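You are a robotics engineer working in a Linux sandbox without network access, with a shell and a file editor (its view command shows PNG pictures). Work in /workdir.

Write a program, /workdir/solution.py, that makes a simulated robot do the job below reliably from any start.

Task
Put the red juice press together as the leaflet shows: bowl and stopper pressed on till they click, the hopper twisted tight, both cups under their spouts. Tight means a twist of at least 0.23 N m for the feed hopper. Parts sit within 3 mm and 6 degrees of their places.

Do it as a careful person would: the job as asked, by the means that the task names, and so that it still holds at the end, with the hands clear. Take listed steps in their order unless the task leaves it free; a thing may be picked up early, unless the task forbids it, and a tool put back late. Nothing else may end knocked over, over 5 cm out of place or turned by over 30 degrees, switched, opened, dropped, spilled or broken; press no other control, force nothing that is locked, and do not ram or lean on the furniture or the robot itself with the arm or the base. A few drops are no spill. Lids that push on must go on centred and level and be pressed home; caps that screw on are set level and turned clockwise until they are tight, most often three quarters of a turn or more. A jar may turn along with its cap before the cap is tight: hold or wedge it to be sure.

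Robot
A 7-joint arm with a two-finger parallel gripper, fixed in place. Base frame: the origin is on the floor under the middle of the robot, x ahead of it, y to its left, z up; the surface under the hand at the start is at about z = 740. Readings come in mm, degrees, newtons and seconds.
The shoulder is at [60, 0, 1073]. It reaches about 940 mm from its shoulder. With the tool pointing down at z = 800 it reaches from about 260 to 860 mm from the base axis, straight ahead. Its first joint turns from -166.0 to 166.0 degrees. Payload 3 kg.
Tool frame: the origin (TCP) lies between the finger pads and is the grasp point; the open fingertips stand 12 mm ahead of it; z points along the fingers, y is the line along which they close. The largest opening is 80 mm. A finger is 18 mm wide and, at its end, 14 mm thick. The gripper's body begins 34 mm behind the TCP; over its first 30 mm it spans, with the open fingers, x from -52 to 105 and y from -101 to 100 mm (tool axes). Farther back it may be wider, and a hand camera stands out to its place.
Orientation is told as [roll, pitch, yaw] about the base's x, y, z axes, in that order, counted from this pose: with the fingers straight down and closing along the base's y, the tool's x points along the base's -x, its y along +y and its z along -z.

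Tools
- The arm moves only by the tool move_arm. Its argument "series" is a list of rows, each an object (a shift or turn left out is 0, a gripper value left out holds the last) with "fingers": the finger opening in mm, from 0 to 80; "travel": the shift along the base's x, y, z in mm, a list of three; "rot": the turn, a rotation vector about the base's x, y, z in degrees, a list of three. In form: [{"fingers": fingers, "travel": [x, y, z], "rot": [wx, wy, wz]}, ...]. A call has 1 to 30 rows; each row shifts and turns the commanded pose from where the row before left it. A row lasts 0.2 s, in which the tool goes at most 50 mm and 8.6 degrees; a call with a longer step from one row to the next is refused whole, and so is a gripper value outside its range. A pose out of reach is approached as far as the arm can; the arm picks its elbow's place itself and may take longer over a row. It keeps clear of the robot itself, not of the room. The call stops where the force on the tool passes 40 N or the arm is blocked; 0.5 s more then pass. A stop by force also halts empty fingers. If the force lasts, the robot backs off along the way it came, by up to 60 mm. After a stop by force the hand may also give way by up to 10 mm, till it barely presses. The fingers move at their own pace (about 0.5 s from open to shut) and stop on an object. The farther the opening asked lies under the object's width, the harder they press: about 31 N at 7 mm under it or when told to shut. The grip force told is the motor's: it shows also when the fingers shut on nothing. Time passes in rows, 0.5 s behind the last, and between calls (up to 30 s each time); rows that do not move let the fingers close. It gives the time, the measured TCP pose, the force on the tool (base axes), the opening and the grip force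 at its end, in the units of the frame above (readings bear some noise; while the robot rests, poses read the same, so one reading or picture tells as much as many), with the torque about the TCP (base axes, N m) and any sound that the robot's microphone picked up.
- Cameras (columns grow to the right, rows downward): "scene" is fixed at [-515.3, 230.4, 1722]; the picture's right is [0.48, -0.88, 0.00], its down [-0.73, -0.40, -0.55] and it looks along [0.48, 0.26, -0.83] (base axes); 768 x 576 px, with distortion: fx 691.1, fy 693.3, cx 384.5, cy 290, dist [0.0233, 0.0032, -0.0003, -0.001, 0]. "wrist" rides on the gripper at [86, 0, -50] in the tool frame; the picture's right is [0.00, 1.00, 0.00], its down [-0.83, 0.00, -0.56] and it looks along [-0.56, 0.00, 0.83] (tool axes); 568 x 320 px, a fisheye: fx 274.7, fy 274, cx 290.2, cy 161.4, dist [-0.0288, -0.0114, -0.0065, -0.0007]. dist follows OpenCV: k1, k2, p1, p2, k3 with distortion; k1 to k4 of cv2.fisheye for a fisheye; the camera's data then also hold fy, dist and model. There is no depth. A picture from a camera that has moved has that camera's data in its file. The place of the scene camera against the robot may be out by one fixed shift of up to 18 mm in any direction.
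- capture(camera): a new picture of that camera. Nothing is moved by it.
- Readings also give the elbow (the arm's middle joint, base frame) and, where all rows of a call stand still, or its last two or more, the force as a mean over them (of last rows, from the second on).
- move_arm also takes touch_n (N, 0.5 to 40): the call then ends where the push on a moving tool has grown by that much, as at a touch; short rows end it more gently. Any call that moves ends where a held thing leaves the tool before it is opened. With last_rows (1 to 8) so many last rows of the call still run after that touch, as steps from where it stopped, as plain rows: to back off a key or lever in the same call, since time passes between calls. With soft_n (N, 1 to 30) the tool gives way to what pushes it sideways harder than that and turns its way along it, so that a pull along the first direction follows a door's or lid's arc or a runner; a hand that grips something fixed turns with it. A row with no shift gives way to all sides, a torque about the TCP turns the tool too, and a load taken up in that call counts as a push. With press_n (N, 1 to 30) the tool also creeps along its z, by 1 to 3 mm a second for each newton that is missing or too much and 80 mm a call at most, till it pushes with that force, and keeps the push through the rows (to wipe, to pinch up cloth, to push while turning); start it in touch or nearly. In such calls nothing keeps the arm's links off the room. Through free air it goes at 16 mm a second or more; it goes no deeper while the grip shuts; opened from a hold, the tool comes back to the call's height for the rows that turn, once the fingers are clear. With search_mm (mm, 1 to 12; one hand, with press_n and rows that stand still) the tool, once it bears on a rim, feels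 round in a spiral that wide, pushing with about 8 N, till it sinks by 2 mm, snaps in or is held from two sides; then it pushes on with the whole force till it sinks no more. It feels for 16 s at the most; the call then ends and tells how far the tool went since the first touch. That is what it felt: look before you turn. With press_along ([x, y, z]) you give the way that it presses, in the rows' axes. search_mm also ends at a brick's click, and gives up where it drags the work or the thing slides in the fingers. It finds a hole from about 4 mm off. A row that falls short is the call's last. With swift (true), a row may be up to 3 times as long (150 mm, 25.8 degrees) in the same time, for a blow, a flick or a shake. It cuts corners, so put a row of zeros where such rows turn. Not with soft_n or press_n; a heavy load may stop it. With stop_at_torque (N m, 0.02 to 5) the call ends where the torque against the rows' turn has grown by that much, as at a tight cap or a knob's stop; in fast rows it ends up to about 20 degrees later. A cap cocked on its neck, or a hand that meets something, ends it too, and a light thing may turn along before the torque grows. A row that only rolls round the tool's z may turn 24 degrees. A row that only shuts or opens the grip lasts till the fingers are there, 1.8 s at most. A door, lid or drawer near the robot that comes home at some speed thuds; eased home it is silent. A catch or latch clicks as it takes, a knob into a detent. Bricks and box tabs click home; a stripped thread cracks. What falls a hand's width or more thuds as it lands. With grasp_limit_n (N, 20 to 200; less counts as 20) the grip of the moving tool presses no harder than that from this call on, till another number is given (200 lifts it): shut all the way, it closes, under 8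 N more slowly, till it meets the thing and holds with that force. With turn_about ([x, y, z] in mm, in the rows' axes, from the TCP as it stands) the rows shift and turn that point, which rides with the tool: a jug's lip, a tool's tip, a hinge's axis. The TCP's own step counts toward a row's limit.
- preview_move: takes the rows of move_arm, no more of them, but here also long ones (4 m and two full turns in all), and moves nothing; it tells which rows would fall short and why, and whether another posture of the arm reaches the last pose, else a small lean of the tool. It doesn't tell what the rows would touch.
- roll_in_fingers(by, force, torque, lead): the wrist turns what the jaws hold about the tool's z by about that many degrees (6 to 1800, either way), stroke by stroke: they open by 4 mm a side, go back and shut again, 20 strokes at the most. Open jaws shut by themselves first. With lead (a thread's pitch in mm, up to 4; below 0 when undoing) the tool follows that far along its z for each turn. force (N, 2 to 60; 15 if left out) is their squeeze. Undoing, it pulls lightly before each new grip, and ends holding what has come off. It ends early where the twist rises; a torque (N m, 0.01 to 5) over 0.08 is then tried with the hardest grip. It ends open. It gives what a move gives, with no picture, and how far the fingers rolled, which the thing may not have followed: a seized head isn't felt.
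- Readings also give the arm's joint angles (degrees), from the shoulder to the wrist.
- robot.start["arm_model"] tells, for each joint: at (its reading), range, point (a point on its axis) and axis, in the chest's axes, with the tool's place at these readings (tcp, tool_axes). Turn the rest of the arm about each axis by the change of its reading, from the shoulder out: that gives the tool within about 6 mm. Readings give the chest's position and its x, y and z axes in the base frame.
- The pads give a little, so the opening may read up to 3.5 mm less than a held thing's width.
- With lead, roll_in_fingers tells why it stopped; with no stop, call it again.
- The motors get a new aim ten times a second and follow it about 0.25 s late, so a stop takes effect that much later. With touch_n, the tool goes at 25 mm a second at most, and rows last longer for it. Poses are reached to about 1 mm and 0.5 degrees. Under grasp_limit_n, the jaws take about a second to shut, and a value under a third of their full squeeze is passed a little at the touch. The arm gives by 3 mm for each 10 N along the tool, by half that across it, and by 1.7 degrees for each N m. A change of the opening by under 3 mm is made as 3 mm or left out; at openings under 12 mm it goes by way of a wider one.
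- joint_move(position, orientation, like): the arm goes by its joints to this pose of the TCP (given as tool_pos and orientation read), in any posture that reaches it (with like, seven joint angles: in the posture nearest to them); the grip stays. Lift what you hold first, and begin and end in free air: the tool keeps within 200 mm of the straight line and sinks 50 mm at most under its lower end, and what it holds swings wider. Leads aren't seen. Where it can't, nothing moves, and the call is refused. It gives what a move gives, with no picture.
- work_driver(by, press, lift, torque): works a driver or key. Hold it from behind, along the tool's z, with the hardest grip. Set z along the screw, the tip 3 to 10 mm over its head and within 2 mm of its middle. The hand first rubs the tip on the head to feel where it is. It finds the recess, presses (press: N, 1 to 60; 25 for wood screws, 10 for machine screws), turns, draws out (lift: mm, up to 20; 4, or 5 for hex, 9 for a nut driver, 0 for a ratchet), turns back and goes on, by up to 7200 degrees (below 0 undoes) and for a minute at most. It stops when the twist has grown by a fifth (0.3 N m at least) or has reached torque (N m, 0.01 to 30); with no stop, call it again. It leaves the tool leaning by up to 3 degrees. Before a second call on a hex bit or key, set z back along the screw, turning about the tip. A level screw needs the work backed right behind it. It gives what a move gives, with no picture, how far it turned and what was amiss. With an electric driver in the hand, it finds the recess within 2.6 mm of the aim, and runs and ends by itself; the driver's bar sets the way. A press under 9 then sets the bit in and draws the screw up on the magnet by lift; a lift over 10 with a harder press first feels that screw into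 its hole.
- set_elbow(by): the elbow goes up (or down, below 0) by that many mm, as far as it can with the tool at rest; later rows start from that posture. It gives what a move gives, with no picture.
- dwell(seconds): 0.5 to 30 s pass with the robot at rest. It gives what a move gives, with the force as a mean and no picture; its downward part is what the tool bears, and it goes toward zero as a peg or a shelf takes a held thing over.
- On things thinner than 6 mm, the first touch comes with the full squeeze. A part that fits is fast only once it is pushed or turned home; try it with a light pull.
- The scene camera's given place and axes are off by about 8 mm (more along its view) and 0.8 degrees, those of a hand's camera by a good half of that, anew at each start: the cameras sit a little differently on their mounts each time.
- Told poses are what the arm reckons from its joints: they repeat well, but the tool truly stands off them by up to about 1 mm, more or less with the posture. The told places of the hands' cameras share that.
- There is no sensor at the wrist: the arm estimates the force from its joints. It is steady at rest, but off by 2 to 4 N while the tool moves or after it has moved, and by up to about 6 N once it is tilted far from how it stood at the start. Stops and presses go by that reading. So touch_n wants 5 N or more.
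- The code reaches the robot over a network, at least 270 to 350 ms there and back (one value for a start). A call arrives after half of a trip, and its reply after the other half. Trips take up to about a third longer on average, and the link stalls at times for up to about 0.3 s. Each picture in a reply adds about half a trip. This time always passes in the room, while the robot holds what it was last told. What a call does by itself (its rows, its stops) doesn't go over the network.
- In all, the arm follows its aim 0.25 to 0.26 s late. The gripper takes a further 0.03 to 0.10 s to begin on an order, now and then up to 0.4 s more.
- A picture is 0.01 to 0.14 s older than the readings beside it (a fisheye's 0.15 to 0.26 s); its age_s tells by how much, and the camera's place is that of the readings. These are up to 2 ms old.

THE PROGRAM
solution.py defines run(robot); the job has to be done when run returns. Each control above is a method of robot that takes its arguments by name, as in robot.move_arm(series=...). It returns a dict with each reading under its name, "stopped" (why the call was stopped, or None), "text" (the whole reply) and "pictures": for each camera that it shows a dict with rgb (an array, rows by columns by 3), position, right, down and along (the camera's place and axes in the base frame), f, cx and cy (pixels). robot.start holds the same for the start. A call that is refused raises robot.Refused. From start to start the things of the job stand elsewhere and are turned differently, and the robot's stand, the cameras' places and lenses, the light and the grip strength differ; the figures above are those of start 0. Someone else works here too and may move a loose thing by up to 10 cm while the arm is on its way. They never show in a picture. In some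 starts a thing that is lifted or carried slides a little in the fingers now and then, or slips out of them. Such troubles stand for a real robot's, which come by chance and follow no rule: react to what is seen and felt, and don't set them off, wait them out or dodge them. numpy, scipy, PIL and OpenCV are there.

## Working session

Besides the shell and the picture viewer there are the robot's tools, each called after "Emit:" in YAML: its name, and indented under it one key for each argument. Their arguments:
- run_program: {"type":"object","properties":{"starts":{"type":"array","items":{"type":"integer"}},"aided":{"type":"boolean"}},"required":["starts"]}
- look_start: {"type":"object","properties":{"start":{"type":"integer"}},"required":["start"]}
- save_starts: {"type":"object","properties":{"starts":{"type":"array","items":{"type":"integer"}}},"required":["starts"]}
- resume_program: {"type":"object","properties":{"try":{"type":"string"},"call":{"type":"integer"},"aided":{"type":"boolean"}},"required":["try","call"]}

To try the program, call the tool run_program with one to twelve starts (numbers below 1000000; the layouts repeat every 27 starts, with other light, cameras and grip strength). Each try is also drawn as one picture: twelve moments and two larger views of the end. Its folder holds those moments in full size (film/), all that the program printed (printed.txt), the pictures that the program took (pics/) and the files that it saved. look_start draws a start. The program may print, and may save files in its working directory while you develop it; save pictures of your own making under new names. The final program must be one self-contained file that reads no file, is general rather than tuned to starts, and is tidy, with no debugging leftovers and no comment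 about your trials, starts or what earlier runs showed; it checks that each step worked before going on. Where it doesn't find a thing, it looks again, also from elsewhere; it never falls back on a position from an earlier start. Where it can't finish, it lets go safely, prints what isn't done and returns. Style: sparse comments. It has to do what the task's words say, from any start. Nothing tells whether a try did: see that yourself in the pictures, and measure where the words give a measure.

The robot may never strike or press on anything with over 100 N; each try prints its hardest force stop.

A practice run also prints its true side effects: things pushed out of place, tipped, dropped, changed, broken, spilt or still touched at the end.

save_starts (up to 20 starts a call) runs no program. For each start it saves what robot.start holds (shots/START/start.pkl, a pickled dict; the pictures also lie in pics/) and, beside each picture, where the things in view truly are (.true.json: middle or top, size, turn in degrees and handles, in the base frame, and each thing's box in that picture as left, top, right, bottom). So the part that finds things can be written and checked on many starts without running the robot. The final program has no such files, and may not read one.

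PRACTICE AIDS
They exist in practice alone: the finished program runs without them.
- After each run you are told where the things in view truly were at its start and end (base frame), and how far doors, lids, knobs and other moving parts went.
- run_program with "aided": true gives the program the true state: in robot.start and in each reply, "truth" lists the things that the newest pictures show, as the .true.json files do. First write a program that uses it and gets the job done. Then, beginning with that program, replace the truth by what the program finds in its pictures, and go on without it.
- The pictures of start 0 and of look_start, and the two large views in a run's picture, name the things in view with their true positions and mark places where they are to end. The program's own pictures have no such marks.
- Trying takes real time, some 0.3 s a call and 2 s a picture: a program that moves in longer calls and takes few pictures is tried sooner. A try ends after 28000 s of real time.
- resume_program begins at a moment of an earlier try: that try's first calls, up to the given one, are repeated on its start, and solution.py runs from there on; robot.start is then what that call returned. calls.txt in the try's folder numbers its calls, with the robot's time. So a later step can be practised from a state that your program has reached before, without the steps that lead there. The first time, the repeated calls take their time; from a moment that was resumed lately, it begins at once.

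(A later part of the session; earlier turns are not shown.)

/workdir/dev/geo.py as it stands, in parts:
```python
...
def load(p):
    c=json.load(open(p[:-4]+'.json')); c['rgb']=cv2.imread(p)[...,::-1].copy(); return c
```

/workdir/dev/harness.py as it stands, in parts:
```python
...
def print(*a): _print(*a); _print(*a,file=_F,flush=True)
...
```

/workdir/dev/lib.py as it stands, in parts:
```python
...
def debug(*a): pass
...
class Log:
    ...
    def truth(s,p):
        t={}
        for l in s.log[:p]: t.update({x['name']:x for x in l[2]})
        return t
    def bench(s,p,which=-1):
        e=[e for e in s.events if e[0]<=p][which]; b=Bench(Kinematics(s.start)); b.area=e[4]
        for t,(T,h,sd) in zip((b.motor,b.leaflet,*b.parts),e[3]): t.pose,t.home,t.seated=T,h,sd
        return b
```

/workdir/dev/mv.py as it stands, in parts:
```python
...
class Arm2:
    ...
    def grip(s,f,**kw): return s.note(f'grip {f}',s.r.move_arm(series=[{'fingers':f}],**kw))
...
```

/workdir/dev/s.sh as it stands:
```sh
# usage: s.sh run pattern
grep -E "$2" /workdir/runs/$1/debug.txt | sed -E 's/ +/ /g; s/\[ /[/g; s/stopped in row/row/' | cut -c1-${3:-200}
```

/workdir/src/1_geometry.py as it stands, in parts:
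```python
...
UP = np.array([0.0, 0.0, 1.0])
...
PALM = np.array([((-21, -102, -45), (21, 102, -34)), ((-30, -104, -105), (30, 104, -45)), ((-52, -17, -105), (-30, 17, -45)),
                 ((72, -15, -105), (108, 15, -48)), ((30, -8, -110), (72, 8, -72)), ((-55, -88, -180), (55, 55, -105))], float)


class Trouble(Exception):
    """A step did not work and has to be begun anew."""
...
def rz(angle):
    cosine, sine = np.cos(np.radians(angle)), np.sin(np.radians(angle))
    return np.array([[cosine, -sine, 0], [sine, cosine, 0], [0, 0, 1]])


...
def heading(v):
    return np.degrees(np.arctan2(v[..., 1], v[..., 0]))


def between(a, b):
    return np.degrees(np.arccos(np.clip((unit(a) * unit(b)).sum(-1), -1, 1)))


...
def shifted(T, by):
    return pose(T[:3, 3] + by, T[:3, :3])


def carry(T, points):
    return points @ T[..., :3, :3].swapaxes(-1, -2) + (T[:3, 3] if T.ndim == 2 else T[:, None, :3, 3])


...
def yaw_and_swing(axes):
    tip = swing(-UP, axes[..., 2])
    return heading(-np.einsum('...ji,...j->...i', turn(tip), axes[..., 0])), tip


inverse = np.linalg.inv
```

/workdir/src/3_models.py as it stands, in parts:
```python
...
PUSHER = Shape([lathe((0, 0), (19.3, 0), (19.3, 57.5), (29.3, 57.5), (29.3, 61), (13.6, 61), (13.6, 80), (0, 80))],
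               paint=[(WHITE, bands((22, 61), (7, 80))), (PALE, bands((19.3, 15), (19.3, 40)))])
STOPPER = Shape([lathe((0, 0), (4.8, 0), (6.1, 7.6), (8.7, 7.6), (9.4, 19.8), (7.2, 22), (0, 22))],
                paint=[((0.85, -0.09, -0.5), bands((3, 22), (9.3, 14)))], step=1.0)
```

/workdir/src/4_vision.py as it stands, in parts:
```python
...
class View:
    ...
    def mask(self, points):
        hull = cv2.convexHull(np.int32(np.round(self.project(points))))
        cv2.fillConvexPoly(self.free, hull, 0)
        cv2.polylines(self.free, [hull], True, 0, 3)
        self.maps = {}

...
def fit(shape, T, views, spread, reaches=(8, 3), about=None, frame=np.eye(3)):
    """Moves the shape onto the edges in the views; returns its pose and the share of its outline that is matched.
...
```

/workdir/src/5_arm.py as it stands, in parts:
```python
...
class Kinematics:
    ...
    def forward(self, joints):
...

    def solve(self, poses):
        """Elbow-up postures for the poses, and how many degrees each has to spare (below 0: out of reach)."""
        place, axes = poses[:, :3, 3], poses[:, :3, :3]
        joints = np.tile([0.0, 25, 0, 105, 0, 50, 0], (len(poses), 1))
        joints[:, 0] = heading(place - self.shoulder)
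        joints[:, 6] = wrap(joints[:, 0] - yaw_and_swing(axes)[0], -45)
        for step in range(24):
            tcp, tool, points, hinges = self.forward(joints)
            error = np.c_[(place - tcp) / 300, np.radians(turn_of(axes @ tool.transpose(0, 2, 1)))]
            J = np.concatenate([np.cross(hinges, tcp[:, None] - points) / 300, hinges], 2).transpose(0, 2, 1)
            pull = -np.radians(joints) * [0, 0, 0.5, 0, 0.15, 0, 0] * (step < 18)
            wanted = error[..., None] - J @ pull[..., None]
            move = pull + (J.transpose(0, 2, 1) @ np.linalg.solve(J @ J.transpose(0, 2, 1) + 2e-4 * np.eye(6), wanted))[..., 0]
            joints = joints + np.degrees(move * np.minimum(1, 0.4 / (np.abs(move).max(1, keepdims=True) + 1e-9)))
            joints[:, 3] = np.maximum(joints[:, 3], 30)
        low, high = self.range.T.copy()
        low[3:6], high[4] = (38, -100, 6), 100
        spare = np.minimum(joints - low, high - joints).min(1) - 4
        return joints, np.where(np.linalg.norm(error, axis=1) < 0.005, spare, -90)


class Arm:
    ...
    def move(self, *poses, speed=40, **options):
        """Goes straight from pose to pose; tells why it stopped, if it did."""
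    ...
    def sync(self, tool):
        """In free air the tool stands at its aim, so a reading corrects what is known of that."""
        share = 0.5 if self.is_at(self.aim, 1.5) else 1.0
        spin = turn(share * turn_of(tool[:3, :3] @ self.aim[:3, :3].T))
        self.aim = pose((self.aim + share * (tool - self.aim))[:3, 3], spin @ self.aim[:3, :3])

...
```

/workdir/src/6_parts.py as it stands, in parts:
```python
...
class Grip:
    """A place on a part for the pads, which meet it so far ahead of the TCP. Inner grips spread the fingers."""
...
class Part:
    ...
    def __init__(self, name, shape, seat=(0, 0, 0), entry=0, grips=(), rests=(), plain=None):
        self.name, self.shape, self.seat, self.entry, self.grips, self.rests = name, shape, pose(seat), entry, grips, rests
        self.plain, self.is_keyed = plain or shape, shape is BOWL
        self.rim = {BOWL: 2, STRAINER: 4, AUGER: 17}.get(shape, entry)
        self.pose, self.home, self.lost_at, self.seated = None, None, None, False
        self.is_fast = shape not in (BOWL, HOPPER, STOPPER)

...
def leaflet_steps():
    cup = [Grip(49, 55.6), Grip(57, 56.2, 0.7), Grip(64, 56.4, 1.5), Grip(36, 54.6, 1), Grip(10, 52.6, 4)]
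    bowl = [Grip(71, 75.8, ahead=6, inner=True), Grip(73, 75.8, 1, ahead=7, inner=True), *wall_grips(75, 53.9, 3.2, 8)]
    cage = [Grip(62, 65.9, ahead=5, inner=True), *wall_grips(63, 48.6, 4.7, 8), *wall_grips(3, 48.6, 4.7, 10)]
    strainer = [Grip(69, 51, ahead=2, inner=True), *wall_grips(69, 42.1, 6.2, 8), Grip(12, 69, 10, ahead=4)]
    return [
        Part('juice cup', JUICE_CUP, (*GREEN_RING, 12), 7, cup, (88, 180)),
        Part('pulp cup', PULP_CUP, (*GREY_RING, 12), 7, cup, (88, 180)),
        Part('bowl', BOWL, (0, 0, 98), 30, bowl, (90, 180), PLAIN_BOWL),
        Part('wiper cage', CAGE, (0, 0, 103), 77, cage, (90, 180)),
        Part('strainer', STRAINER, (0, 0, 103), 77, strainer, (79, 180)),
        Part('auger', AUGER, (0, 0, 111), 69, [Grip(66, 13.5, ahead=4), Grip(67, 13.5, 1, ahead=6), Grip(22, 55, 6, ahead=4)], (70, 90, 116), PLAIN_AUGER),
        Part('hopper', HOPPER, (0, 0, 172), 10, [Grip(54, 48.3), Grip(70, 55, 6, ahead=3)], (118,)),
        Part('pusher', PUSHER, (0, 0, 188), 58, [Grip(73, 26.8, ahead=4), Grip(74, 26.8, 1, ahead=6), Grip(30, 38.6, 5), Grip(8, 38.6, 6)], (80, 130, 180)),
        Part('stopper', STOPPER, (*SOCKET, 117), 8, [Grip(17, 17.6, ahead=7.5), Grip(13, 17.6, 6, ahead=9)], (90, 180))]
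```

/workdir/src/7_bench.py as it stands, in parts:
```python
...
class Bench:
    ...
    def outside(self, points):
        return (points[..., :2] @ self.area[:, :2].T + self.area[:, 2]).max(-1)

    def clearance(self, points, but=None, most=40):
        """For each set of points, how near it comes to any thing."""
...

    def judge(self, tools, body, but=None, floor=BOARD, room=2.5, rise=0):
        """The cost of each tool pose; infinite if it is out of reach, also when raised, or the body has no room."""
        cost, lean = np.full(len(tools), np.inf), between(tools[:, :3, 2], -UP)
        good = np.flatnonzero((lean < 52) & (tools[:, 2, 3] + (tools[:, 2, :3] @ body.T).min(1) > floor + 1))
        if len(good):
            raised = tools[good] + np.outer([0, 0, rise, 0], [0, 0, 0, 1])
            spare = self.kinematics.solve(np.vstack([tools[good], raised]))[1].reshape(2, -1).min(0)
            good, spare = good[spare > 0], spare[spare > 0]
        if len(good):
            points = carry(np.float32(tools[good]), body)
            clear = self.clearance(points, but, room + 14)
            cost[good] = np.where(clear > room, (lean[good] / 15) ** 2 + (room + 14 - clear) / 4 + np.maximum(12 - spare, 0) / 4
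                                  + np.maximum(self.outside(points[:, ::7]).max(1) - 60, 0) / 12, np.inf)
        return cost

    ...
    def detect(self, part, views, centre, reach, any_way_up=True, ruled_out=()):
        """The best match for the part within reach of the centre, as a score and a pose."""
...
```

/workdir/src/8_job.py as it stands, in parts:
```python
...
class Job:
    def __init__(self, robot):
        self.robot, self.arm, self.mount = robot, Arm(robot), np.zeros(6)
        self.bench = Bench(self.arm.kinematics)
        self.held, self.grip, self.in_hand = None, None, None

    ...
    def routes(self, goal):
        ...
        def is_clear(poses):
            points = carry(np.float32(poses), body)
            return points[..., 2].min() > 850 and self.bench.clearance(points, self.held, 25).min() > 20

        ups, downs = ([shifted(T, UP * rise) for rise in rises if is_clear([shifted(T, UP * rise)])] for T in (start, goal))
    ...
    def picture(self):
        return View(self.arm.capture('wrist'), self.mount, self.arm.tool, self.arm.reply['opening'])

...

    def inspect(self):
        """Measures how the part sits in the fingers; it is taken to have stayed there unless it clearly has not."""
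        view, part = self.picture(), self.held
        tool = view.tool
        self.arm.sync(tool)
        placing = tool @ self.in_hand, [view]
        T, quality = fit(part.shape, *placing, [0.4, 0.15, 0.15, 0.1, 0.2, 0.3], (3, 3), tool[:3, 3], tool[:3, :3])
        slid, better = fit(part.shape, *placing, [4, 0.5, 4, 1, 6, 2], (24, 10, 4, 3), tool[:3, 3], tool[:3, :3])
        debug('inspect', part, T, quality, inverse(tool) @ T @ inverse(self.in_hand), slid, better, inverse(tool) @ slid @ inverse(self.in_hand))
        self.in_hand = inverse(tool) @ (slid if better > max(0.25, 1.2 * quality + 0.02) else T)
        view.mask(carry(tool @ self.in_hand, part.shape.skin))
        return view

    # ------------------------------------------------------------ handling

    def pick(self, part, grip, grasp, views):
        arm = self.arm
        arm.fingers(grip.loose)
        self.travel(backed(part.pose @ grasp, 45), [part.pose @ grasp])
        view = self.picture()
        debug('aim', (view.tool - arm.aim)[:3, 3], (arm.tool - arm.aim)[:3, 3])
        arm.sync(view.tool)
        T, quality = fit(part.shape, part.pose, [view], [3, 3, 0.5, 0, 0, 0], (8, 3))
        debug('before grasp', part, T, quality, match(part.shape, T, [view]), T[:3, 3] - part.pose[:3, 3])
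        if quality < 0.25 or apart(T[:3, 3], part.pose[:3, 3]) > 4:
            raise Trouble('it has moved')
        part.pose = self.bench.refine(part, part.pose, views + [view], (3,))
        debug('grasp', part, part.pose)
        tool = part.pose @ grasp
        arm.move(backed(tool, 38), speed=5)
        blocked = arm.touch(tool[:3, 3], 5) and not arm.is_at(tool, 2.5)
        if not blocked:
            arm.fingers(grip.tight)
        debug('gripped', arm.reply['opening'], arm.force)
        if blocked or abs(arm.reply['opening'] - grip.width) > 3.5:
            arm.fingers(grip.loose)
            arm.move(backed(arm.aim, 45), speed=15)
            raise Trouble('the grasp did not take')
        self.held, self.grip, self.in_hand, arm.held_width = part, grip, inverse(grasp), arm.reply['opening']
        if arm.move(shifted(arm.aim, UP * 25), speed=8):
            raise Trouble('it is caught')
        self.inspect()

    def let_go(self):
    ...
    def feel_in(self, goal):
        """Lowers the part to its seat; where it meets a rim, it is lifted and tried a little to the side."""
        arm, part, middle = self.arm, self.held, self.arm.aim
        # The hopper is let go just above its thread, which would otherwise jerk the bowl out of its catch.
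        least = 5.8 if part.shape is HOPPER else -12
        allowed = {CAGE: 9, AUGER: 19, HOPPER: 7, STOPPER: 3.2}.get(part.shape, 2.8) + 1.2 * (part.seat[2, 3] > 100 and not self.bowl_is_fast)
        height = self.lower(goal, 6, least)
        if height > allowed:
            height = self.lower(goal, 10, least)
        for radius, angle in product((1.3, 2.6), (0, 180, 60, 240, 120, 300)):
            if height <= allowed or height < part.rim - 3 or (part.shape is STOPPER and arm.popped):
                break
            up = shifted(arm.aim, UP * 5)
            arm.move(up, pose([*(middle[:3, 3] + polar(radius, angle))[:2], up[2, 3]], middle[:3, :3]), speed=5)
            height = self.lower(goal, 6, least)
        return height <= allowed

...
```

```bash
cd /workdir; python - <<'E'
import pickle,numpy as np
np.set_printoptions(suppress=True,precision=1,linewidth=200)
r=pickle.load(open('dev/insp.pkl','rb'))
for k in ('pusher','stopper'):
    o=[f"{x[0][1:3]}_{x[0][-2:]} p{x[1]} {x[2][6:10]} {x[2][10]:.2f} {x[2][11]:.2f}".replace('  ',' ') for x in r[k] if k=='pusher' or np.abs(x[2][6:9]).max()>1.3 or abs(x[2][9])>3.5]
    print(k); print('\n'.join(' | '.join(o[i:i+2]) for i in range(0,len(o),2)))
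E
```

```text
pusher
22_26 p48 [ 0.5 -0.1 2.1 0.4] 0.26 0.47 | 22_26 p57 [ 0.3 -0.2 2.  0.3] 0.33 0.43
22_26 p58 [-0.4 -0.1 2.8 0.1] 0.51 0.54 | 24_26 p88 [ 0.6 -0.1 1.2 0.4] 0.31 0.41
24_26 p89 [-0.1 -0.3 1.3 0. ] 0.23 0.47 | 24_28 p199 [-1.2 0.3 2.6 0.6] 0.34 0.54
24_28 p200 [ 0.4 -0.3 4.  0.3] 0.53 0.55 | 24_28 p201 [-0.2 0.1 4.  0.5] 0.57 0.59
24_28 p205 [-0.5 0.2 3.4 0.2] 0.60 0.61 | 24_33 p84 [ 1.6 -0.6 -0.5 0.3] 0.43 0.44
24_33 p85 [ 1.2 -0.3 -0.2 0. ] 0.53 0.56 | 24_36 p84 [ 1.3 -0.6 -2.3 2. ] 0.29 0.41
24_36 p85 [ 1.4 -0.3 -1.7 1.4] 0.45 0.55
stopper
22_26 p112 [ 0.6 0.2 0.8 -6.2] 0.23 0.42 | 24_26 p152 [-0.3 0.3 0.9 -5.4] 0.26 0.46
24_26 p161 [ 1.5 0.2 -0.1 1.6] 0.36 0.48 | 24_28 p213 [-1.8 -0.2 0.5 2.9] 0.09 0.46
24_28 p214 [-0.8 0.2 2.  2.8] 0.17 0.45 | 24_28 p215 [-0.3 -0.2 1.4 2.5] 0.42 0.44
24_28 p226 [-0.1 0.1 1.6 1. ] 0.12 0.56 | 24_28 p232 [-1.6 -0.2 2.3 5.9] 0.08 0.33
24_28 p238 [-3.1 0.2 1.3 -1.8] 0.09 0.45 | 24_28 p239 [-3.  0.1 1.9 -2.4] 0.44 0.44
24_28 p243 [-3.2 -0.6 1.3 -1.4] 0.42 0.49 | 24_28 p244 [-3.9 -0.4 1.3 -1.8] 0.41 0.42
24_28 p249 [-1.6 -0.3 1.8 8.1] 0.06 0.27 | 24_36 p100 [ 1.3 -0.4 -0.2 0.3] 0.65 0.65
24_36 p119 [ -9.9  0.8 -1.8 -11.9] 0.27 0.43 | 24_36 p120 [ -2.8  0.3  9.8 -13.6] 0.49 0.56
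```

```bash
cd /workdir; for s in 36; do echo == $s; awk '/verify pusher/{f=1} f' runs/024_start$s/debug.txt | sed -E 's/ +/ /g; s/\[ /[/g; s/stopped in row/row/' | grep -n -B12 -A4 "pop" | cut -c1-200 | head -40; done; awk '/verify pusher/{f=1} f' runs/024_start36/debug.txt | sed -E 's/ +/ /g; s/\[ /[/g; s/stopped in row/row/' | cut -c1-150 | sed -n 2,22p
```

```text
== 36
92- SLIDE stopper 689 [1. 0.7 2.4] tilt 5 z 900.0
93- [690 p149 1218s c67] inspect stopper <[297.6 593.7 889.2] [0.1 -0. -160.4] err[6.6 -0.3 -0.8] tilt 0/5> 0.06 <[0. -0. 0.] [0. 0. 0.]> <[297.7 593.8 886.2] [-0.7 0.2 -160.4] err[6.8 -0.2 -3.8] tilt
94- [690 p149 1218s c67] motor <[375.7 607.2 739.9] [-0. -0. -40.2] err[-0.7 -0.4 -0.1] tilt 0/0 yaw -0.2> 0.52 [0.26 0.01 -0.08]
95- short: row 5 (row 5: the arm is stretched; short by 7.0 mm and 3.0 degrees; another posture of the arm reaches the last pose)
96- short: row 5, 6 (row 5: the arm is stretched; short by 44.0 mm and 19.0 degrees; another posture of the arm reaches the last pose)
97- SLIDE stopper 703 [-6. -79.4 311.8] tilt 88 z 749.0
98- HEARD thud 703
99- STOP row 5: the held thing left the tool; the commanded pose is now the measured one 703
100-stopper: it slipped out of the fingers
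101- [717 p155 1253s c70] search stopper <[546.8 568.3 739.8] [-0. 0. 0.] err[2.8 -1.7 1.8] tilt 0/90> 0.15
102- [726 p158 1266s c72] locate stopper <[547.1 568.7 739.8] [-0. 0. -0.1] err[3.1 -1.3 1.8] tilt 0/90> 0.15
103- [726 p158 1266s c72] plan True 17 0.00 10.00 <[546. 568. 764.2] [29.9 5. -8.7]> <[296.3 593.7 881.4] [4.8 0.8 -10. ]>
104: HEARD pop 730
105- STOP row 5: the arm was blocked (forearm on something outside); the commanded pose i 730
106-stopper: something is in the way
107- [744 p162 1296s c73] check motor <[375.5 607.6 740. ] [-0. -0. -40.1] err[-0.8 -0.1 0. ] tilt 0/0 yaw -0.1> 0.47
108- [744 p162 1296s c74] bowl bowl <[375.6 607.8 837.6] [-0. -0. -39.6] err[-0.4 0.4 -2.4] tilt 0/0 yaw 0.4>
 [385 p91 649s c50] locate stopper <[193.3 691.7 748.1] [0. -0. 0.] err[-0.7 -1.3 0.1] tilt 0/0> 0.42
 [385 p91 649s c51] plan True 17 0.00 10.00 <[193.7 693. 772.5] [-105. -9.7 2.6]> <[296.6 593.6 881.3] [4.9 0.9 -10. ]>
 [391 p92 665s c51] aim [0.08 -0.17 0.17] [0.21 0.08 0.06]
 [391 p92 665s c51] before grasp stopper <[193.1 690.9 748.1] [0. -0. 0.] err[-0.9 -2.1 0.1] tilt 0/0> 0.58 0.27 [-0.25 -0.86 0.05]
 [391 p92 665s c51] grasp stopper <[193.3 691.4 748.4] [0. -0. 0.] err[-0.7 -1.6 0.4] tilt 0/0>
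 [395 p92 672s c51] gripped 16.80 [-0.8 0.8 0.5]
 [397 p93 674s c51] inspect stopper <[193.2 690.6 772.8] [0.2 0. -0. ] err[-0.8 -1.5 -0.2] tilt 0/0> 0.24 <[-0.7 -0. -0.1] [0. -0. -0.]> <[192. 685.4 
 [402 p94 688s c51] inspect stopper <[297.3 592.6 889.2] [-0.1 0. 109.6] err[7.3 0.6 -2.8] tilt 0/4> 0.69 <[-0. 0. 0.] [-0. 0. -0.]> <[297.8 592.7 889
 [402 p94 688s c51] motor <[376.1 607.2 739.8] [-0. -0. -40.2] err[-0.3 -0.4 -0.2] tilt 0/0 yaw -0.2> 0.53 [0.37 -0.02 -0.1 ]
 [404 p94 692s c51] lowered 4.88 [-0.6 0.5 1.5] True
 [405 p94 694s c51] lowered 4.88 [-0.6 0. 2.1] True
 [411 p95 702s c51] inspect stopper <[296.9 593.6 888.9] [0.3 0.2 109.8] err[7. 0.6 -3.1] tilt 0/4> 0.67 <[0.1 0. 0. ] [-0. 0. -0.]> <[296.6 593.6 889
 [411 p95 702s c51] motor <[375.9 607.2 739.9] [-0. -0. -40.2] err[-0.5 -0.4 -0.1] tilt 0/0 yaw -0.2> 0.53 [0.21 0.01 -0.02]
 [424 p98 725s c52] check motor <[375.6 607.3 739.9] [-0. -0. -40.2] err[-0.8 -0.3 -0.1] tilt 0/0 yaw -0.2> 0.50
 [429 p99 737s c52] inspect stopper <[297.9 593.2 889.5] [-0.1 0. 109.6] err[6.9 0.3 -2.5] tilt 0/4> 0.69 <[0.2 0. 0. ] [-0. 0. -0.]> <[297.8 593.3 88
 [431 p99 742s c52] lowered 4.74 [-0.3 1.3 0.8] True
 [432 p99 743s c52] lowered 4.72 [-0.4 0.5 1.8] True
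 [438 p100 751s c52] inspect stopper <[297.7 593.3 890.2] [0.1 -0.3 109.6] err[7.6 0.3 -2.8] tilt 0/4> 0.70 <[0. 0. 0.] [-0. 0. -0.]> <[297.4 593.4 89
 [438 p100 751s c52] motor <[376. 607.4 739.9] [-0. -0. -40.2] err[-0.5 -0.3 -0.1] tilt 0/0 yaw -0.2> 0.52 [0.34 0.05 -0.05]
 [451 p103 774s c53] check motor <[375.7 607.4 740. ] [-0. -0. -40.2] err[-0.7 -0.2 0. ] tilt 0/0 yaw -0.2> 0.50
 [456 p104 787s c53] inspect stopper <[297.9 592.7 890.7] [0.1 -0.2 109.8] err[6.9 -0.3 -3.3] tilt 0/4> 0.66 <[-0.2 -0. -0. ] [0. -0. 0.]> <[297.7 592
```

```bash
cd /workdir; sed -n '686,732p' runs/024_start36/calls.txt | cut -c1-170; python - <<'E'
exec(open('/workdir/dev/lib.py').read())
L=Log('024_start36')
for p in range(146,160):
    T=L.log[p-1][3]; print(p,T[:3,3],yaw_and_swing(T[:3,:3]))
E
```

```text
686 1211.5 s preview_move
687 1213.2 s move_arm
688 1214.4 s move_arm
689 1217.5 s move_arm
690 1217.9 s capture
691 1218.6 s preview_move
692 1220.1 s move_arm
693 1221.9 s move_arm
694 1222.3 s capture
695 1222.8 s preview_move
696 1226.1 s move_arm
697 1228.0 s move_arm
698 1228.3 s capture
699 1229.0 s preview_move
700 1229.4 s preview_move
701 1229.8 s preview_move
702 1231.4 s move_arm
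703 1233.3 s move_arm
704 1234.5 s move_arm
705 1237.3 s dwell
706 1237.8 s preview_move
707 1242.0 s move_arm
708 1242.3 s capture
709 1242.9 s preview_move
710 1245.4 s move_arm
711 1245.9 s capture
712 1246.5 s preview_move
713 1249.0 s move_arm
714 1249.4 s capture
715 1249.9 s preview_move
716 1252.6 s move_arm
717 1253.0 s capture
718 1256.2 s preview_move
719 1257.9 s move_arm
720 1258.3 s capture
721 1258.9 s preview_move
722 1262.2 s move_arm
723 1262.6 s capture
724 1263.2 s preview_move
725 1266.5 s move_arm
726 1266.9 s capture
727 1270.2 s move_arm
728 1270.6 s preview_move
729 1272.3 s move_arm
730 1275.6 s move_arm
731 1276.1 s preview_move
732 1277.6 s move_arm
146 [488.  477.  990.8] (np.float64(62.70034906655929), array([-0.27, -0.09,  0.  ]))
147 [263.2 738.  991.3] (np.float64(-117.40017453314671), array([ 0.13, -0.18,  0.  ]))
148 [288.2 592.7 917.4] (np.float64(4.587721540839839), array([  1.02, -13.96,   0.  ]))
149 [287.9 593.2 920.4] (np.float64(4.573669474210122), array([  1.  , -14.97,   0.  ]))
150 [246.1 494.3 990.5] (np.float64(-27.80052360050349), array([ 0.32,  0.17, -0.  ]))
151 [488.2 477.3 990.7] (np.float64(62.7000872665069), array([-0.13, -0.04,  0.  ]))
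152 [ 260.8  556.8 1002.5] (np.float64(-6.587721540839839), array([ -1.51, -13.92,   0.  ]))
153 [396.4 453.9 993.2] (np.float64(53.90017453314671), array([ 0.2,  0.1, -0. ]))
154 [515.5 396.1 962.8] (np.float64(113.58789866729657), array([12.69,  5.43, -0.  ]))
155 [554.7 522.4 993.5] (np.float64(173.19991273349308), array([ 0.11,  0.09, -0.  ]))
156 [547.3 569.  880. ] (np.float64(-160.4), array([  4.66, -13.09,   0.  ]))
157 [557.5 537.4 873.8] (np.float64(109.09999999999998), array([ 0.09,  0.03, -0.  ]))
158 [520.3 558.9 955.2] (np.float64(19.42455693673957), array([-4.84, 13.14,  0.  ]))
159 [ 297.4  647.7 1027. ] (np.float64(-27.199999999999992), array([ 0.09, -0.05,  0.  ]))
```

```bash
cd /workdir; cat > solution.py <<'E'
def run(robot):
    s=robot.start
    print({k:s[k] for k in s if k in('tool_pos','orientation','joint angles','elbow')})
    for by in (100,200):
        r=robot.set_elbow(by=by); print(r['text'][:700])
E
```

```text
(no output)
```

Emit:
resume_program:
  try: "024_start36"
  call: 729

```text
start 36: the program ran to its end; ended at 1275 s after 2 calls; force stops 0; side effects: none; picture: runs/025_start36/film.png
truly, at the start (base frame, mm): juicer motor middle [359.0, 587.0, 804.0], turned -40.0 degrees; juice cup middle [30.0, 595.0, 784.0], turned 111.0 degrees; pulp cup middle [347.0, 361.0, 784.0], turned -25.0 degrees; wiper cage middle [16.0, 756.0, 782.0], turned 83.0 degrees; strainer basket middle [538.0, 188.0, 785.0], turned 6.0 degrees; auger middle [448.0, 407.0, 784.0], turned -152.0 degrees; pusher middle [522.0, 468.0, 788.0], turned -3.0 degrees; juicing bowl middle [174.0, 844.0, 789.0], turned -66.0 degrees; feed hopper middle [718.0, 425.0, 783.0], turned 49.0 degrees; spout stopper middle [194.0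, 693.0, 759.0], turned -81.0 degrees
truly, at the end (base frame, mm): juicer motor middle [359.0, 587.0, 804.0], turned -40.0 degrees; juice cup middle [271.0, 589.0, 788.0], turned 101.0 degrees; pulp cup middle [375.0, 501.0, 788.0], turned 175.0 degrees; pusher middle [376.0, 608.0, 968.0], turned -29.0 degrees; juicing bowl middle [369.0, 599.0, 879.0], turned -40.0 degrees; feed hopper middle [376.0, 608.0, 949.0], turned 84.0 degrees; spout stopper middle [544.0, 570.0, 749.0], turned -113.0 degrees; white draining board middle [538.0, 343.0, 744.0], turned -53.0 degrees; wash basket middle [808.0, 765.0, 790.0], turned -45.0 degrees; yellow football shirt middle [829.0, 761.0, 780.0], its own corners (two of the hem, then the upper outer ends) [[890.0, 737.0, 745.0], [821.0, 739.0, 745.0], [762.0, 845.0, 745.0], [841.0, 806.0, 745.0]], the middle of its top edge [831.0, 785.0, 823.0], 16% lying open; juicer leaflet middle [423.0, 937.0, 873.0], turned -37.0 degrees
{'tool_pos': [539.6, 564.3, 864.6], 'orientation': [0.0, -9.5, 29.9], 'joint angles': [64.7, 45.3, -17.9, 87.1, 13.7, 40.9, 13.3], 'elbow': [201.9, 242.0, 1240.1]}
time: 1273.7
tool_pos: [539.7, 563.6, 863.9]
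orientation: [-0.1, -9.6, 29.9]
ft_force: [0.0, -0.2, -0.9]
torque: [0.06, -0.1, 0.09]
opening: 38.1
grasp_force: 0.1
joint angles: [56.8, 43.9, -8.2, 87.5, 3.3, 40.0, 19.1]
elbow: [222.0, 226.0, 1243.9]
out of reach, approached as far as the arm can: row 1
chest position: [-0.1, -0.2, 1073.0]
chest axes: [[1.0, 0.0, 0.0], [0.0, 1.0, 0.0], [0.0, 0.0, 1.0]]
time: 1274.9
tool_pos: [539.5, 563.7, 863.7]
orientation: [0.0, -9.5, 29.9]
ft_force: [0.1, 0.0, -1.0]
torque: [0.04, -0.1, 0.09]
opening: 38.1
grasp_force: 0.1
joint angles: [56.8, 43.9, -8.2, 87.5, 3.3, 40.0, 19.1]
elbow: [222.0, 226.0, 1243.9]
out of reach, approached as far as the arm can: row 1
chest position: [-0.1, -0.2, 1073.0]
chest axes: [[1.0, 0.0, 0.0], [0.0, 1.0, 0.0], [0.0, 0.0, 1.0]]
```

```bash
cd /workdir; python - <<'E'
exec(open('/workdir/dev/lib.py').read())
L=Log('024_start36'); K=Kinematics(L.start)
tcp,tool,pts,ax=K.forward(np.array([[64.7, 45.3, -17.9, 87.1, 13.7, 40.9, 13.3]]))
print(tcp,pts[0],ax[0],sep='\n')
E
ls runs/025_start36/film; python -c "
import cv2,glob
f=sorted(glob.glob('/workdir/runs/025_start36/film/*'));print([cv2.imread(x).shape for x in f[-3:]])"
```

```text
[[540.18 563.76 864.54]]
[[  59.9    -0.2  1073.  ]
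 [  59.9    -0.2  1073.  ]
 [ 155.97  202.88 1295.26]
 [ 202.42  241.96 1239.49]
 [ 447.34  487.11 1054.52]
 [ 447.34  487.11 1054.52]
 [ 525.85  555.54  963.17]]
[[ 0.    0.    1.  ]
 [-0.9   0.43  0.  ]
 [ 0.3   0.64  0.7 ]
 [-0.77  0.6  -0.22]
 [ 0.58  0.51 -0.64]
 [-0.68  0.73 -0.04]
 [ 0.14  0.08 -0.99]]
00_0s.png
01_35s.png
02_91s.png
03_133s.png
04_190s.png
05_297s.png
06_421s.png
07_660s.png
08_774s.png
09_907s.png
10_1118s.png
11_1275s.png
[(400, 640, 3), (400, 640, 3), (400, 640, 3)]
```

View /workdir/runs/025_start36/film.png

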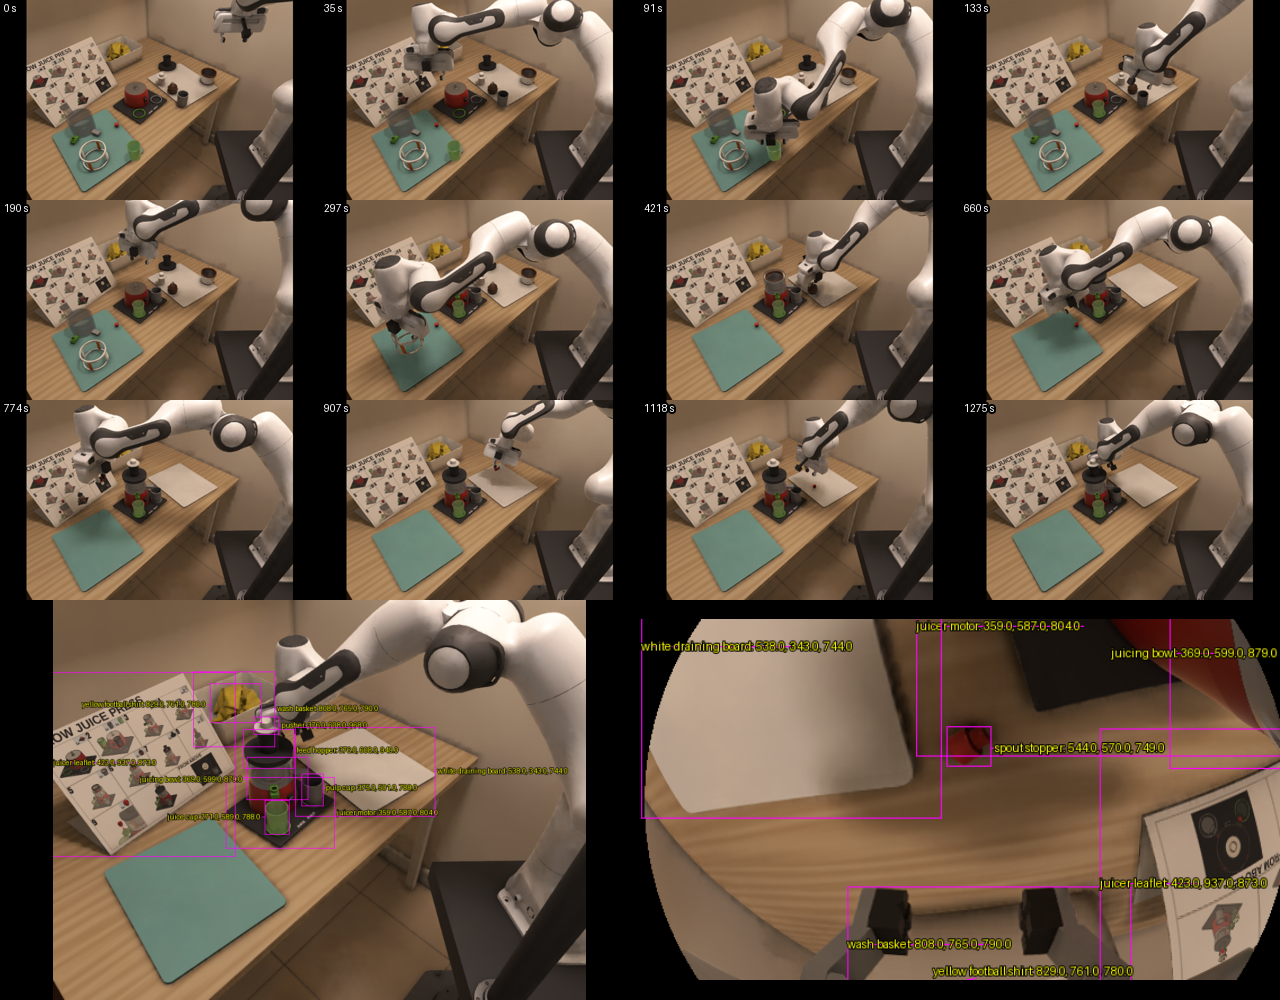

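```bash
cd /workdir; python - <<'E'
def sub(p,a,b):
    s=open(p).read(); assert s.count(a)==1,(p,a,s.count(a)); open(p,'w').write(s.replace(a,b))
sub('src/1_geometry.py',"""(55, 55, -105))], float)
""","""(55, 55, -105))], float)
# The forearm as balls, so far back from the wrist and so far out along its hinge.
FOREARM, FOREARM_RADIUS = np.array([(0, 0), (0, 45), (0, 85), (70, 80), (140, 55), (210, 15), (290, 0)], float), 55
""")
sub('src/5_arm.py',"""    def solve(self, poses):""","""    def links(self, joints):
        tcp, tool, points, axes = self.forward(joints)
        forearm = points[:, 5, None] - FOREARM[:, :1] * axes[:, 4, None] + FOREARM[:, 1:] * axes[:, 5, None]
        return np.concatenate([forearm, tcp[:, None] - tool[:, None, :, 2] * [[200], [250]]], 1)

    def solve(self, poses):""")
sub('src/7_bench.py',"""    def judge(self, tools""","""    def arm_room(self, joints, but=None):
        return self.clearance(self.kinematics.links(joints), but, FOREARM_RADIUS + 50) - FOREARM_RADIUS

    def judge(self, tools""")
sub('src/7_bench.py',"""            spare = self.kinematics.solve(np.vstack([tools[good], raised]))[1].reshape(2, -1).min(0)
            good, spare = good[spare > 0], spare[spare > 0]
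        if len(good):
            points = carry(np.float32(tools[good]), body)
            clear = self.clearance(points, but, room + 14)
            cost[good] = np.where(clear > room, (lean[good] / 15) ** 2 + (room + 14 - clear) / 4 + np.maximum(12 - spare, 0) / 4
                                  + np.maximum(self.outside(points[:, ::7]).max(1) - 60, 0) / 12, np.inf)
""","""            joints, spare = self.kinematics.solve(np.vstack([tools[good], raised]))
            spare = spare.reshape(2, -1).min(0)
            good, joints, spare = (a[spare > 0] for a in (good, joints[:len(good)], spare))
        if len(good):
            points = carry(np.float32(tools[good]), body)
            clear, beside = self.clearance(points, but, room + 14), self.arm_room(joints, but)
            cost[good] = np.where((clear > room) & (beside > 15),
                                  (lean[good] / 15) ** 2 + (room + 14 - clear) / 4 + (50 - beside) / 10 + np.maximum(12 - spare, 0) / 4
                                  + np.maximum(self.outside(points[:, ::7]).max(1) - 60, 0) / 12, np.inf)
""")
sub('src/8_job.py',"""            return points[..., 2].min() > 850 and self.bench.clearance(points, self.held, 25).min() > 20
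""","""            return (points[..., 2].min() > 850 and self.bench.clearance(points, self.held, 25).min() > 20
                    and self.bench.arm_room(self.arm.kinematics.solve(np.array(poses))[0], self.held).min() > 25)
""")
s=open('src/8_job.py').read()
a=s.index("    def inspect(self):"); b=s.index("    # ------------------------------------------------------------ handling")
s=s[:a]+'''    def inspect(self):
        """Measures how the part has slid or swung in the fingers since it was last seen there."""
        view, part = self.picture(), self.held
        tool = view.tool
        self.arm.sync(tool)
        placing = part.shape, tool @ self.as_seen, [view]
        hinge = carry(tool, UP * self.grip.ahead), rz(heading(tool[:3, 1]) - 90)
        T, quality = fit(*placing, [0.3, 0.15, 0.2, 0.1, 3 if self.grip.width < 20 else 0.2, 0.3], (3, 3), *hinge)
        slid, better = fit(*placing, [0.3, 0.3, 4, 0.5, 4, 1], (24, 10, 4, 3), *hinge)
        seen = inverse(tool) @ (slid if better > max(0.25, 1.2 * quality + 0.02) else T)
        self.in_hand, self.as_seen = seen @ inverse(self.as_seen) @ self.in_hand, seen
        debug('inspect', part, tool @ self.in_hand, quality, better, (slid - placing[1])[:3, 3])
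        view.mask(carry(tool @ seen, part.shape.skin))
        return view

'''+s[b:]
open('src/8_job.py','w').write(s)
sub('src/8_job.py',"""        if arm.move(shifted(arm.aim, UP * 25), speed=8):
            raise Trouble('it is caught')
        self.inspect()
""","""        view = self.picture()
        T, quality = fit(part.shape, view.tool @ self.in_hand, [view], [1, 0.5, 1, 0, 0, 0], (6, 3), frame=tool[:3, :3])
        self.as_seen = inverse(view.tool) @ T
        debug('as seen', part, T, quality, (self.as_seen - self.in_hand)[:3, 3])
        if arm.move(shifted(arm.aim, UP * 25), speed=8):
            raise Trouble('it is caught')
""")
sub('src/8_job.py',"self.held, self.grip, self.in_hand = None, None, None","self.held, self.grip, self.in_hand, self.as_seen = None, None, None, None")
sub('src/8_job.py',"HOPPER: 7, STOPPER: 3.2}","HOPPER: 7, PUSHER: 8, STOPPER: 3}")
sub('src/6_parts.py',"AUGER: 17}","AUGER: 17, STOPPER: 5}")
sub('src/6_parts.py',"[Grip(17, 17.6, ahead=7.5), Grip(13, 17.6, 6, ahead=9)]","[Grip(19, 17.6, ahead=2), Grip(19, 17.6, 3, ahead=5.5), Grip(13, 17.6, 6, ahead=9)]")
E
cat > dev/t16.py <<'E'
exec(open('/workdir/dev/lib.py').read())
for run in ('024_start26','024_start28','024_start33','024_start36'):
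    L=Log(run)
    for e in L.events:
        if e[1][0] in('locate','search') and e[1][1] in sys.argv[1:]:
            p=e[0]; b=L.bench(p); part=[q for q in b.parts if q.name==e[1][1]][0]
            t=L.truth(p+3)[{'stopper':'spout stopper'}.get(part.name,part.name)]; c=np.array(t['centre'])
            vs=[L.view(q) for q in range(p-(2 if e[1][0]=='locate' else 3),p+1)]
            t0=time.time(); sc,T=b.detect(part,vs,c+[5,5,0],135)
            print(run[-2:],e[1][0],p,f'{e[1][3]:.2f} -> {sc:.2f}',None if T is None else ((carry(T,part.shape.middle)-c).round(1),round(between(T[:3,2],UP))),t['tilt'],c,f'{time.time()-t0:.1f}s')
E
python dev/t16.py stopper pusher
```

```text
26 locate 86 0.26 -> 0.00 None 0 [ 366.  483. 1046.] 2.3s
26 locate 95 0.40 -> 0.00 None 4 [364. 395. 903.] 0.4s
26 search 112 0.37 -> 0.36 (array([ 0.3, -0.2, -0.5]), 0) 0 [485. 316. 759.] 2.2s
26 locate 115 0.17 -> 0.04 (array([-116.8,   87.3, -143.8]), 96) 4 [362. 397. 902.] 1.5s
26 locate 132 0.21 -> 0.22 (array([  5.7,  -4.5, -28.7]), 0) 5 [541. 272. 787.] 1.3s
26 locate 138 0.20 -> 0.04 (array([-124. ,   40. , -151.7]), 85) 5 [363. 396. 901.] 1.2s
26 locate 155 0.23 -> 0.23 (array([ 0.3,  0.2, -0.4]), 0) 0 [546. 279. 759.] 1.4s
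26 locate 159 0.22 -> 0.00 None 5 [363. 396. 903.] 1.1s
26 search 173 0.00 -> 0.33 (array([ 1.3,  0.6, -5.9]), 0) 90 [201. 792. 757.] 2.0s
26 search 183 0.38 -> 0.25 (array([ 1. ,  0.4, -6. ]), 0) 90 [201. 792. 757.] 1.9s
26 locate 186 0.30 -> 0.34 (array([ 3.9, -0.4, -5.8]), 0) 90 [201. 792. 757.] 1.7s
26 locate 189 0.27 -> 0.29 (array([ 0.8, -0.3, -0.3]), 90) 90 [201. 792. 757.] 1.5s
26 locate 192 0.25 -> 0.29 (array([ 4.8, -0.9, -5.7]), 0) 90 [201. 792. 757.] 1.5s
28 locate 108 0.13 -> 0.13 (array([-0.7,  1. ,  0.2]), 0) 0 [614. 352. 788.] 2.3s
28 search 112 0.00 -> 0.35 (array([-0.6,  0.9,  0.1]), 0) 0 [614. 352. 788.] 2.9s
28 search 122 0.20 -> 0.22 (array([-1.1,  0.5,  0.1]), 0) 0 [614. 352. 788.] 3.1s
28 locate 123 0.16 -> 0.26 (array([-2.4,  3.6, -1.8]), 8) 0 [614. 352. 788.] 1.8s
28 locate 123 0.00 -> 0.26 (array([-2.4,  3.6, -1.8]), 8) 0 [614. 352. 788.] 1.8s
28 search 133 0.21 -> 0.21 (array([-1.4,  0.5,  0. ]), 0) 0 [614. 352. 788.] 3.0s
28 locate 134 0.16 -> 0.13 (array([ 9.8,  3.2, -7.9]), 0) 0 [614. 352. 788.] 2.2s
28 locate 134 0.00 -> 0.13 (array([ 9.8,  3.2, -7.9]), 0) 0 [614. 352. 788.] 2.1s
28 search 144 0.22 -> 0.21 (array([-1.1,  0.8,  0. ]), 0) 0 [614. 352. 788.] 2.9s
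28 locate 145 0.15 -> 0.13 (array([ 9.9,  3.5, -8. ]), 0) 0 [614. 352. 788.] 2.0s
28 locate 145 0.00 -> 0.13 (array([ 9.9,  3.5, -8. ]), 0) 0 [614. 352. 788.] 2.0s
28 search 149 0.15 -> 0.00 None 0 [614. 352. 788.] 0.5s
28 locate 149 0.00 -> 0.00 None 0 [614. 352. 788.] 0.3s
28 search 159 0.28 -> 0.22 (array([-1.1,  0.7,  0. ]), 0) 0 [614. 352. 788.] 3.3s
28 locate 162 0.14 -> 0.14 (array([-0.9,  1.1,  0.3]), 0) 0 [614. 352. 788.] 2.3s
28 search 172 0.20 -> 0.21 (array([-1.4,  1.2,  0.1]), 0) 0 [614. 352. 788.] 3.0s
28 locate 173 0.15 -> 0.13 (array([10.4,  4.4, -8. ]), 0) 0 [614. 352. 788.] 2.0s
28 locate 173 0.00 -> 0.13 (array([10.4,  4.4, -8. ]), 0) 0 [614. 352. 788.] 2.1s
28 search 183 0.20 -> 0.22 (array([-1.3,  0.8,  0. ]), 0) 0 [614. 352. 788.] 3.1s
28 locate 184 0.14 -> 0.13 (array([ 8.9,  3.4, -7.9]), 0) 0 [614. 352. 788.] 2.0s
28 search 194 0.31 -> 0.22 (array([-1.4,  0.8,  0. ]), 0) 0 [614. 352. 788.] 3.4s
28 locate 197 0.16 -> 0.06 (array([ -78.4,   81.7, -257.9]), 135) 0 [ 434.  442. 1047.] 2.3s
28 locate 211 0.33 -> 0.18 (array([  39.5, -110.9, -152.8]), 83) 4 [518. 451. 901.] 1.3s
28 search 221 0.48 -> 0.47 (array([-1.1,  0.9,  0.3]), 0) 0 [304. 366. 751.] 2.2s
28 locate 224 0.38 -> 0.06 (array([-34.7, 126.8, -35.6]), 87) 4 [569. 264. 793.] 1.6s
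28 locate 230 0.20 -> 0.04 (array([-103.4,   96.8, -145.3]), 97) 4 [520. 451. 902.] 1.6s
28 locate 247 0.22 -> 0.00 None 5 [519. 451. 904.] 1.6s
28 search 257 0.20 -> 0.20 (array([1.2, 2.7, 1.7]), 0) 90 [501. 333. 749.] 2.3s
28 locate 260 0.21 -> 0.19 (array([ 4.5,  4.6, -0.5]), 86) 90 [501. 333. 749.] 1.8s
28 locate 263 0.15 -> 0.16 (array([1.4, 1.6, 1.8]), 0) 90 [501. 333. 749.] 1.8s
28 search 267 0.06 -> 0.19 (array([2.1, 2.8, 1.7]), 0) 90 [501. 333. 749.] 2.4s
28 search 277 0.00 -> 0.18 (array([1.4, 3.8, 1.9]), 0) 90 [501. 333. 749.] 2.4s
28 search 281 0.17 -> 0.18 (array([3.2, 1.9, 1.8]), 0) 90 [501. 333. 749.] 2.3s
28 locate 284 0.12 -> 0.13 (array([-1.1,  1.1,  0.5]), 90) 90 [501. 333. 749.] 1.7s
28 search 288 0.07 -> 0.16 (array([-1.1,  1.9,  1.9]), 0) 90 [501. 333. 749.] 2.3s
28 search 298 0.00 -> 0.18 (array([2.5, 2.1, 2. ]), 0) 90 [501. 333. 749.] 2.2s
28 search 302 0.16 -> 0.17 (array([-1.3,  1.7, -0.1]), 96) 90 [501. 333. 749.] 2.3s
28 locate 305 0.16 -> 0.17 (array([-1.1,  1.4,  0.3]), 86) 90 [501. 333. 749.] 1.7s
28 locate 308 0.15 -> 0.16 (array([-1.3,  1. ,  0.4]), 89) 90 [501. 333. 749.] 1.6s
28 search 312 0.06 -> 0.17 (array([-0.5,  1.7,  1.8]), 0) 90 [501. 333. 749.] 2.4s
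28 search 322 0.00 -> 0.20 (array([1.1, 3.9, 1.8]), 0) 90 [501. 333. 749.] 2.3s
28 search 326 0.17 -> 0.21 (array([0.9, 1.5, 1.8]), 0) 90 [501. 333. 749.] 2.3s
28 locate 329 0.13 -> 0.16 (array([-1.4,  1.3,  0.2]), 88) 90 [501. 333. 749.] 1.7s
28 search 333 0.06 -> 0.17 (array([-0.1,  1.2,  1.8]), 0) 90 [501. 333. 749.] 2.3s
28 search 343 0.00 -> 0.21 (array([ 0.8,  2.9, -4.1]), 0) 90 [501. 333. 749.] 2.3s
33 locate 82 0.23 -> 0.08 (array([  19.4,  107.5, -271.1]), 139) 0 [ 411.  513. 1050.] 2.2s
33 locate 91 0.42 -> 0.43 (array([-115.7,   25.3, -144.5]), 0) 4 [326. 505. 903.] 1.4s
33 locate 108 0.14 -> 0.15 (array([-0.3,  0. , -0.6]), 0) 0 [588. 365. 759.] 1.6s
33 search 111 0.00 -> 0.29 (array([-0.7,  0. , -0.5]), 0) 0 [588. 365. 759.] 2.2s
33 search 120 0.00 -> 0.22 (array([-0.8,  0.2, -0.4]), 0) 0 [588. 365. 759.] 2.0s
33 search 124 0.40 -> 0.39 (array([-0.5,  0.1, -0.5]), 0) 0 [588. 365. 759.] 2.3s
33 locate 127 0.14 -> 0.14 (array([-0.4, -0.1, -0.5]), 0) 0 [588. 365. 759.] 1.7s
33 search 131 0.00 -> 0.37 (array([-0.4,  0.2, -0.6]), 0) 0 [588. 365. 759.] 2.2s
33 search 141 0.00 -> 0.24 (array([-0.5, -0. , -0.4]), 0) 0 [588. 365. 759.] 2.0s
33 search 145 0.38 -> 0.37 (array([-0.4, -0. , -0.6]), 0) 0 [588. 365. 759.] 2.3s
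33 locate 148 0.14 -> 0.15 (array([-0.6, -0.3, -0.5]), 0) 0 [588. 365. 759.] 1.7s
33 search 152 0.00 -> 0.36 (array([-0.4, -0.1, -0.6]), 0) 0 [588. 365. 759.] 2.2s
33 search 162 0.00 -> 0.22 (array([-1.1,  0.4, -0.4]), 0) 0 [588. 365. 759.] 1.9s
33 search 166 0.37 -> 0.37 (array([-0.4,  0.1, -0.5]), 0) 0 [588. 365. 759.] 2.3s
33 locate 169 0.14 -> 0.14 (array([-0.5, -0.1, -0.8]), 0) 0 [588. 365. 759.] 1.6s
33 search 173 0.00 -> 0.36 (array([-0.4, -0.1, -0.5]), 0) 0 [588. 365. 759.] 2.2s
33 search 183 0.00 -> 0.23 (array([-1. ,  0.4, -0.4]), 0) 0 [588. 365. 759.] 1.9s
33 search 187 0.38 -> 0.38 (array([-0.5,  0.2, -0.5]), 0) 0 [588. 365. 759.] 2.1s
33 locate 190 0.14 -> 0.15 (array([-0.4, -0.1, -0.5]), 0) 0 [588. 365. 759.] 1.6s
33 search 194 0.00 -> 0.35 (array([-0.6,  0.1, -0.5]), 0) 0 [588. 365. 759.] 2.1s
33 search 204 0.00 -> 0.23 (array([-1. , -0.2, -0.4]), 0) 0 [588. 365. 759.] 1.5s
33 search 208 0.37 -> 0.36 (array([-0.3, -0.2, -0.6]), 0) 0 [588. 365. 759.] 1.7s
33 locate 211 0.14 -> 0.14 (array([-0.3, -0.3, -0.3]), 0) 0 [588. 365. 759.] 1.2s
33 search 215 0.00 -> 0.36 (array([-0.5, -0. , -0.5]), 0) 0 [588. 365. 759.] 1.5s
33 search 225 0.00 -> 0.22 (array([-0.9,  0.1, -0.4]), 0) 0 [588. 365. 759.] 1.4s
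33 search 229 0.38 -> 0.38 (array([-0.4,  0. , -0.6]), 0) 0 [588. 365. 759.] 1.6s
33 locate 232 0.14 -> 0.14 (array([-0.5, -0.1, -0.4]), 0) 0 [588. 365. 759.] 1.1s
33 search 236 0.00 -> 0.36 (array([-0.5, -0. , -0.6]), 0) 0 [588. 365. 759.] 1.5s
33 search 246 0.00 -> 0.22 (array([-1. , -0.1, -0.4]), 0) 0 [588. 365. 759.] 1.3s
33 search 250 0.37 -> 0.37 (array([-0.5, -0.1, -0.6]), 0) 0 [588. 365. 759.] 1.5s
33 locate 253 0.13 -> 0.13 (array([-0.4, -0.2, -0.5]), 0) 0 [588. 365. 759.] 1.1s
33 search 257 0.00 -> 0.36 (array([-0.4, -0. , -0.6]), 0) 0 [588. 365. 759.] 1.4s
33 search 267 0.00 -> 0.23 (array([-1. , -0. , -0.3]), 0) 0 [588. 365. 759.] 1.3s
33 search 271 0.38 -> 0.37 (array([-0.5, -0.1, -0.5]), 0) 0 [588. 365. 759.] 1.6s
33 locate 274 0.14 -> 0.14 (array([-0.5,  0.1, -0.6]), 0) 0 [588. 365. 759.] 1.2s
33 search 278 0.00 -> 0.37 (array([-0.5,  0.1, -0.5]), 0) 0 [588. 365. 759.] 1.6s
33 search 288 0.00 -> 0.24 (array([-1.1,  0.2, -0.3]), 0) 0 [588. 365. 759.] 1.4s
36 locate 82 0.24 -> 0.10 (array([ -83.5,   76.8, -268. ]), 126) 0 [ 375.  608. 1050.] 1.7s
36 locate 91 0.42 -> 0.22 (array([ -94.1,   99.1, -140.2]), 96) 4 [290. 592. 903.] 1.2s
36 locate 108 0.22 -> 0.21 (array([-16.3,   7.9,   1.6]), 0) 90 [502. 385. 757.] 0.9s
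36 search 114 0.26 -> 0.29 (array([ 1.8, -1.5, -5.9]), 0) 90 [502. 385. 757.] 1.5s
36 locate 117 0.16 -> 0.16 (array([ 19.3,  -9. , -26.2]), 90) 15 [482. 394. 783.] 1.2s
36 locate 123 0.25 -> 0.05 (array([ -64.1,   34.3, -145. ]), 0) 4 [290. 594. 904.] 0.9s
36 locate 140 0.23 -> 0.05 (array([ -86.1,   31.9, -145. ]), 0) 4 [290. 594. 904.] 0.8s
36 search 155 0.15 -> 0.16 (array([4. , 0.4, 1.3]), 86) 90 [544. 570. 749.] 1.6s
36 locate 158 0.15 -> 0.15 (array([ 5.7, -2.7, -0.6]), 89) 90 [544. 570. 749.] 1.2s
```

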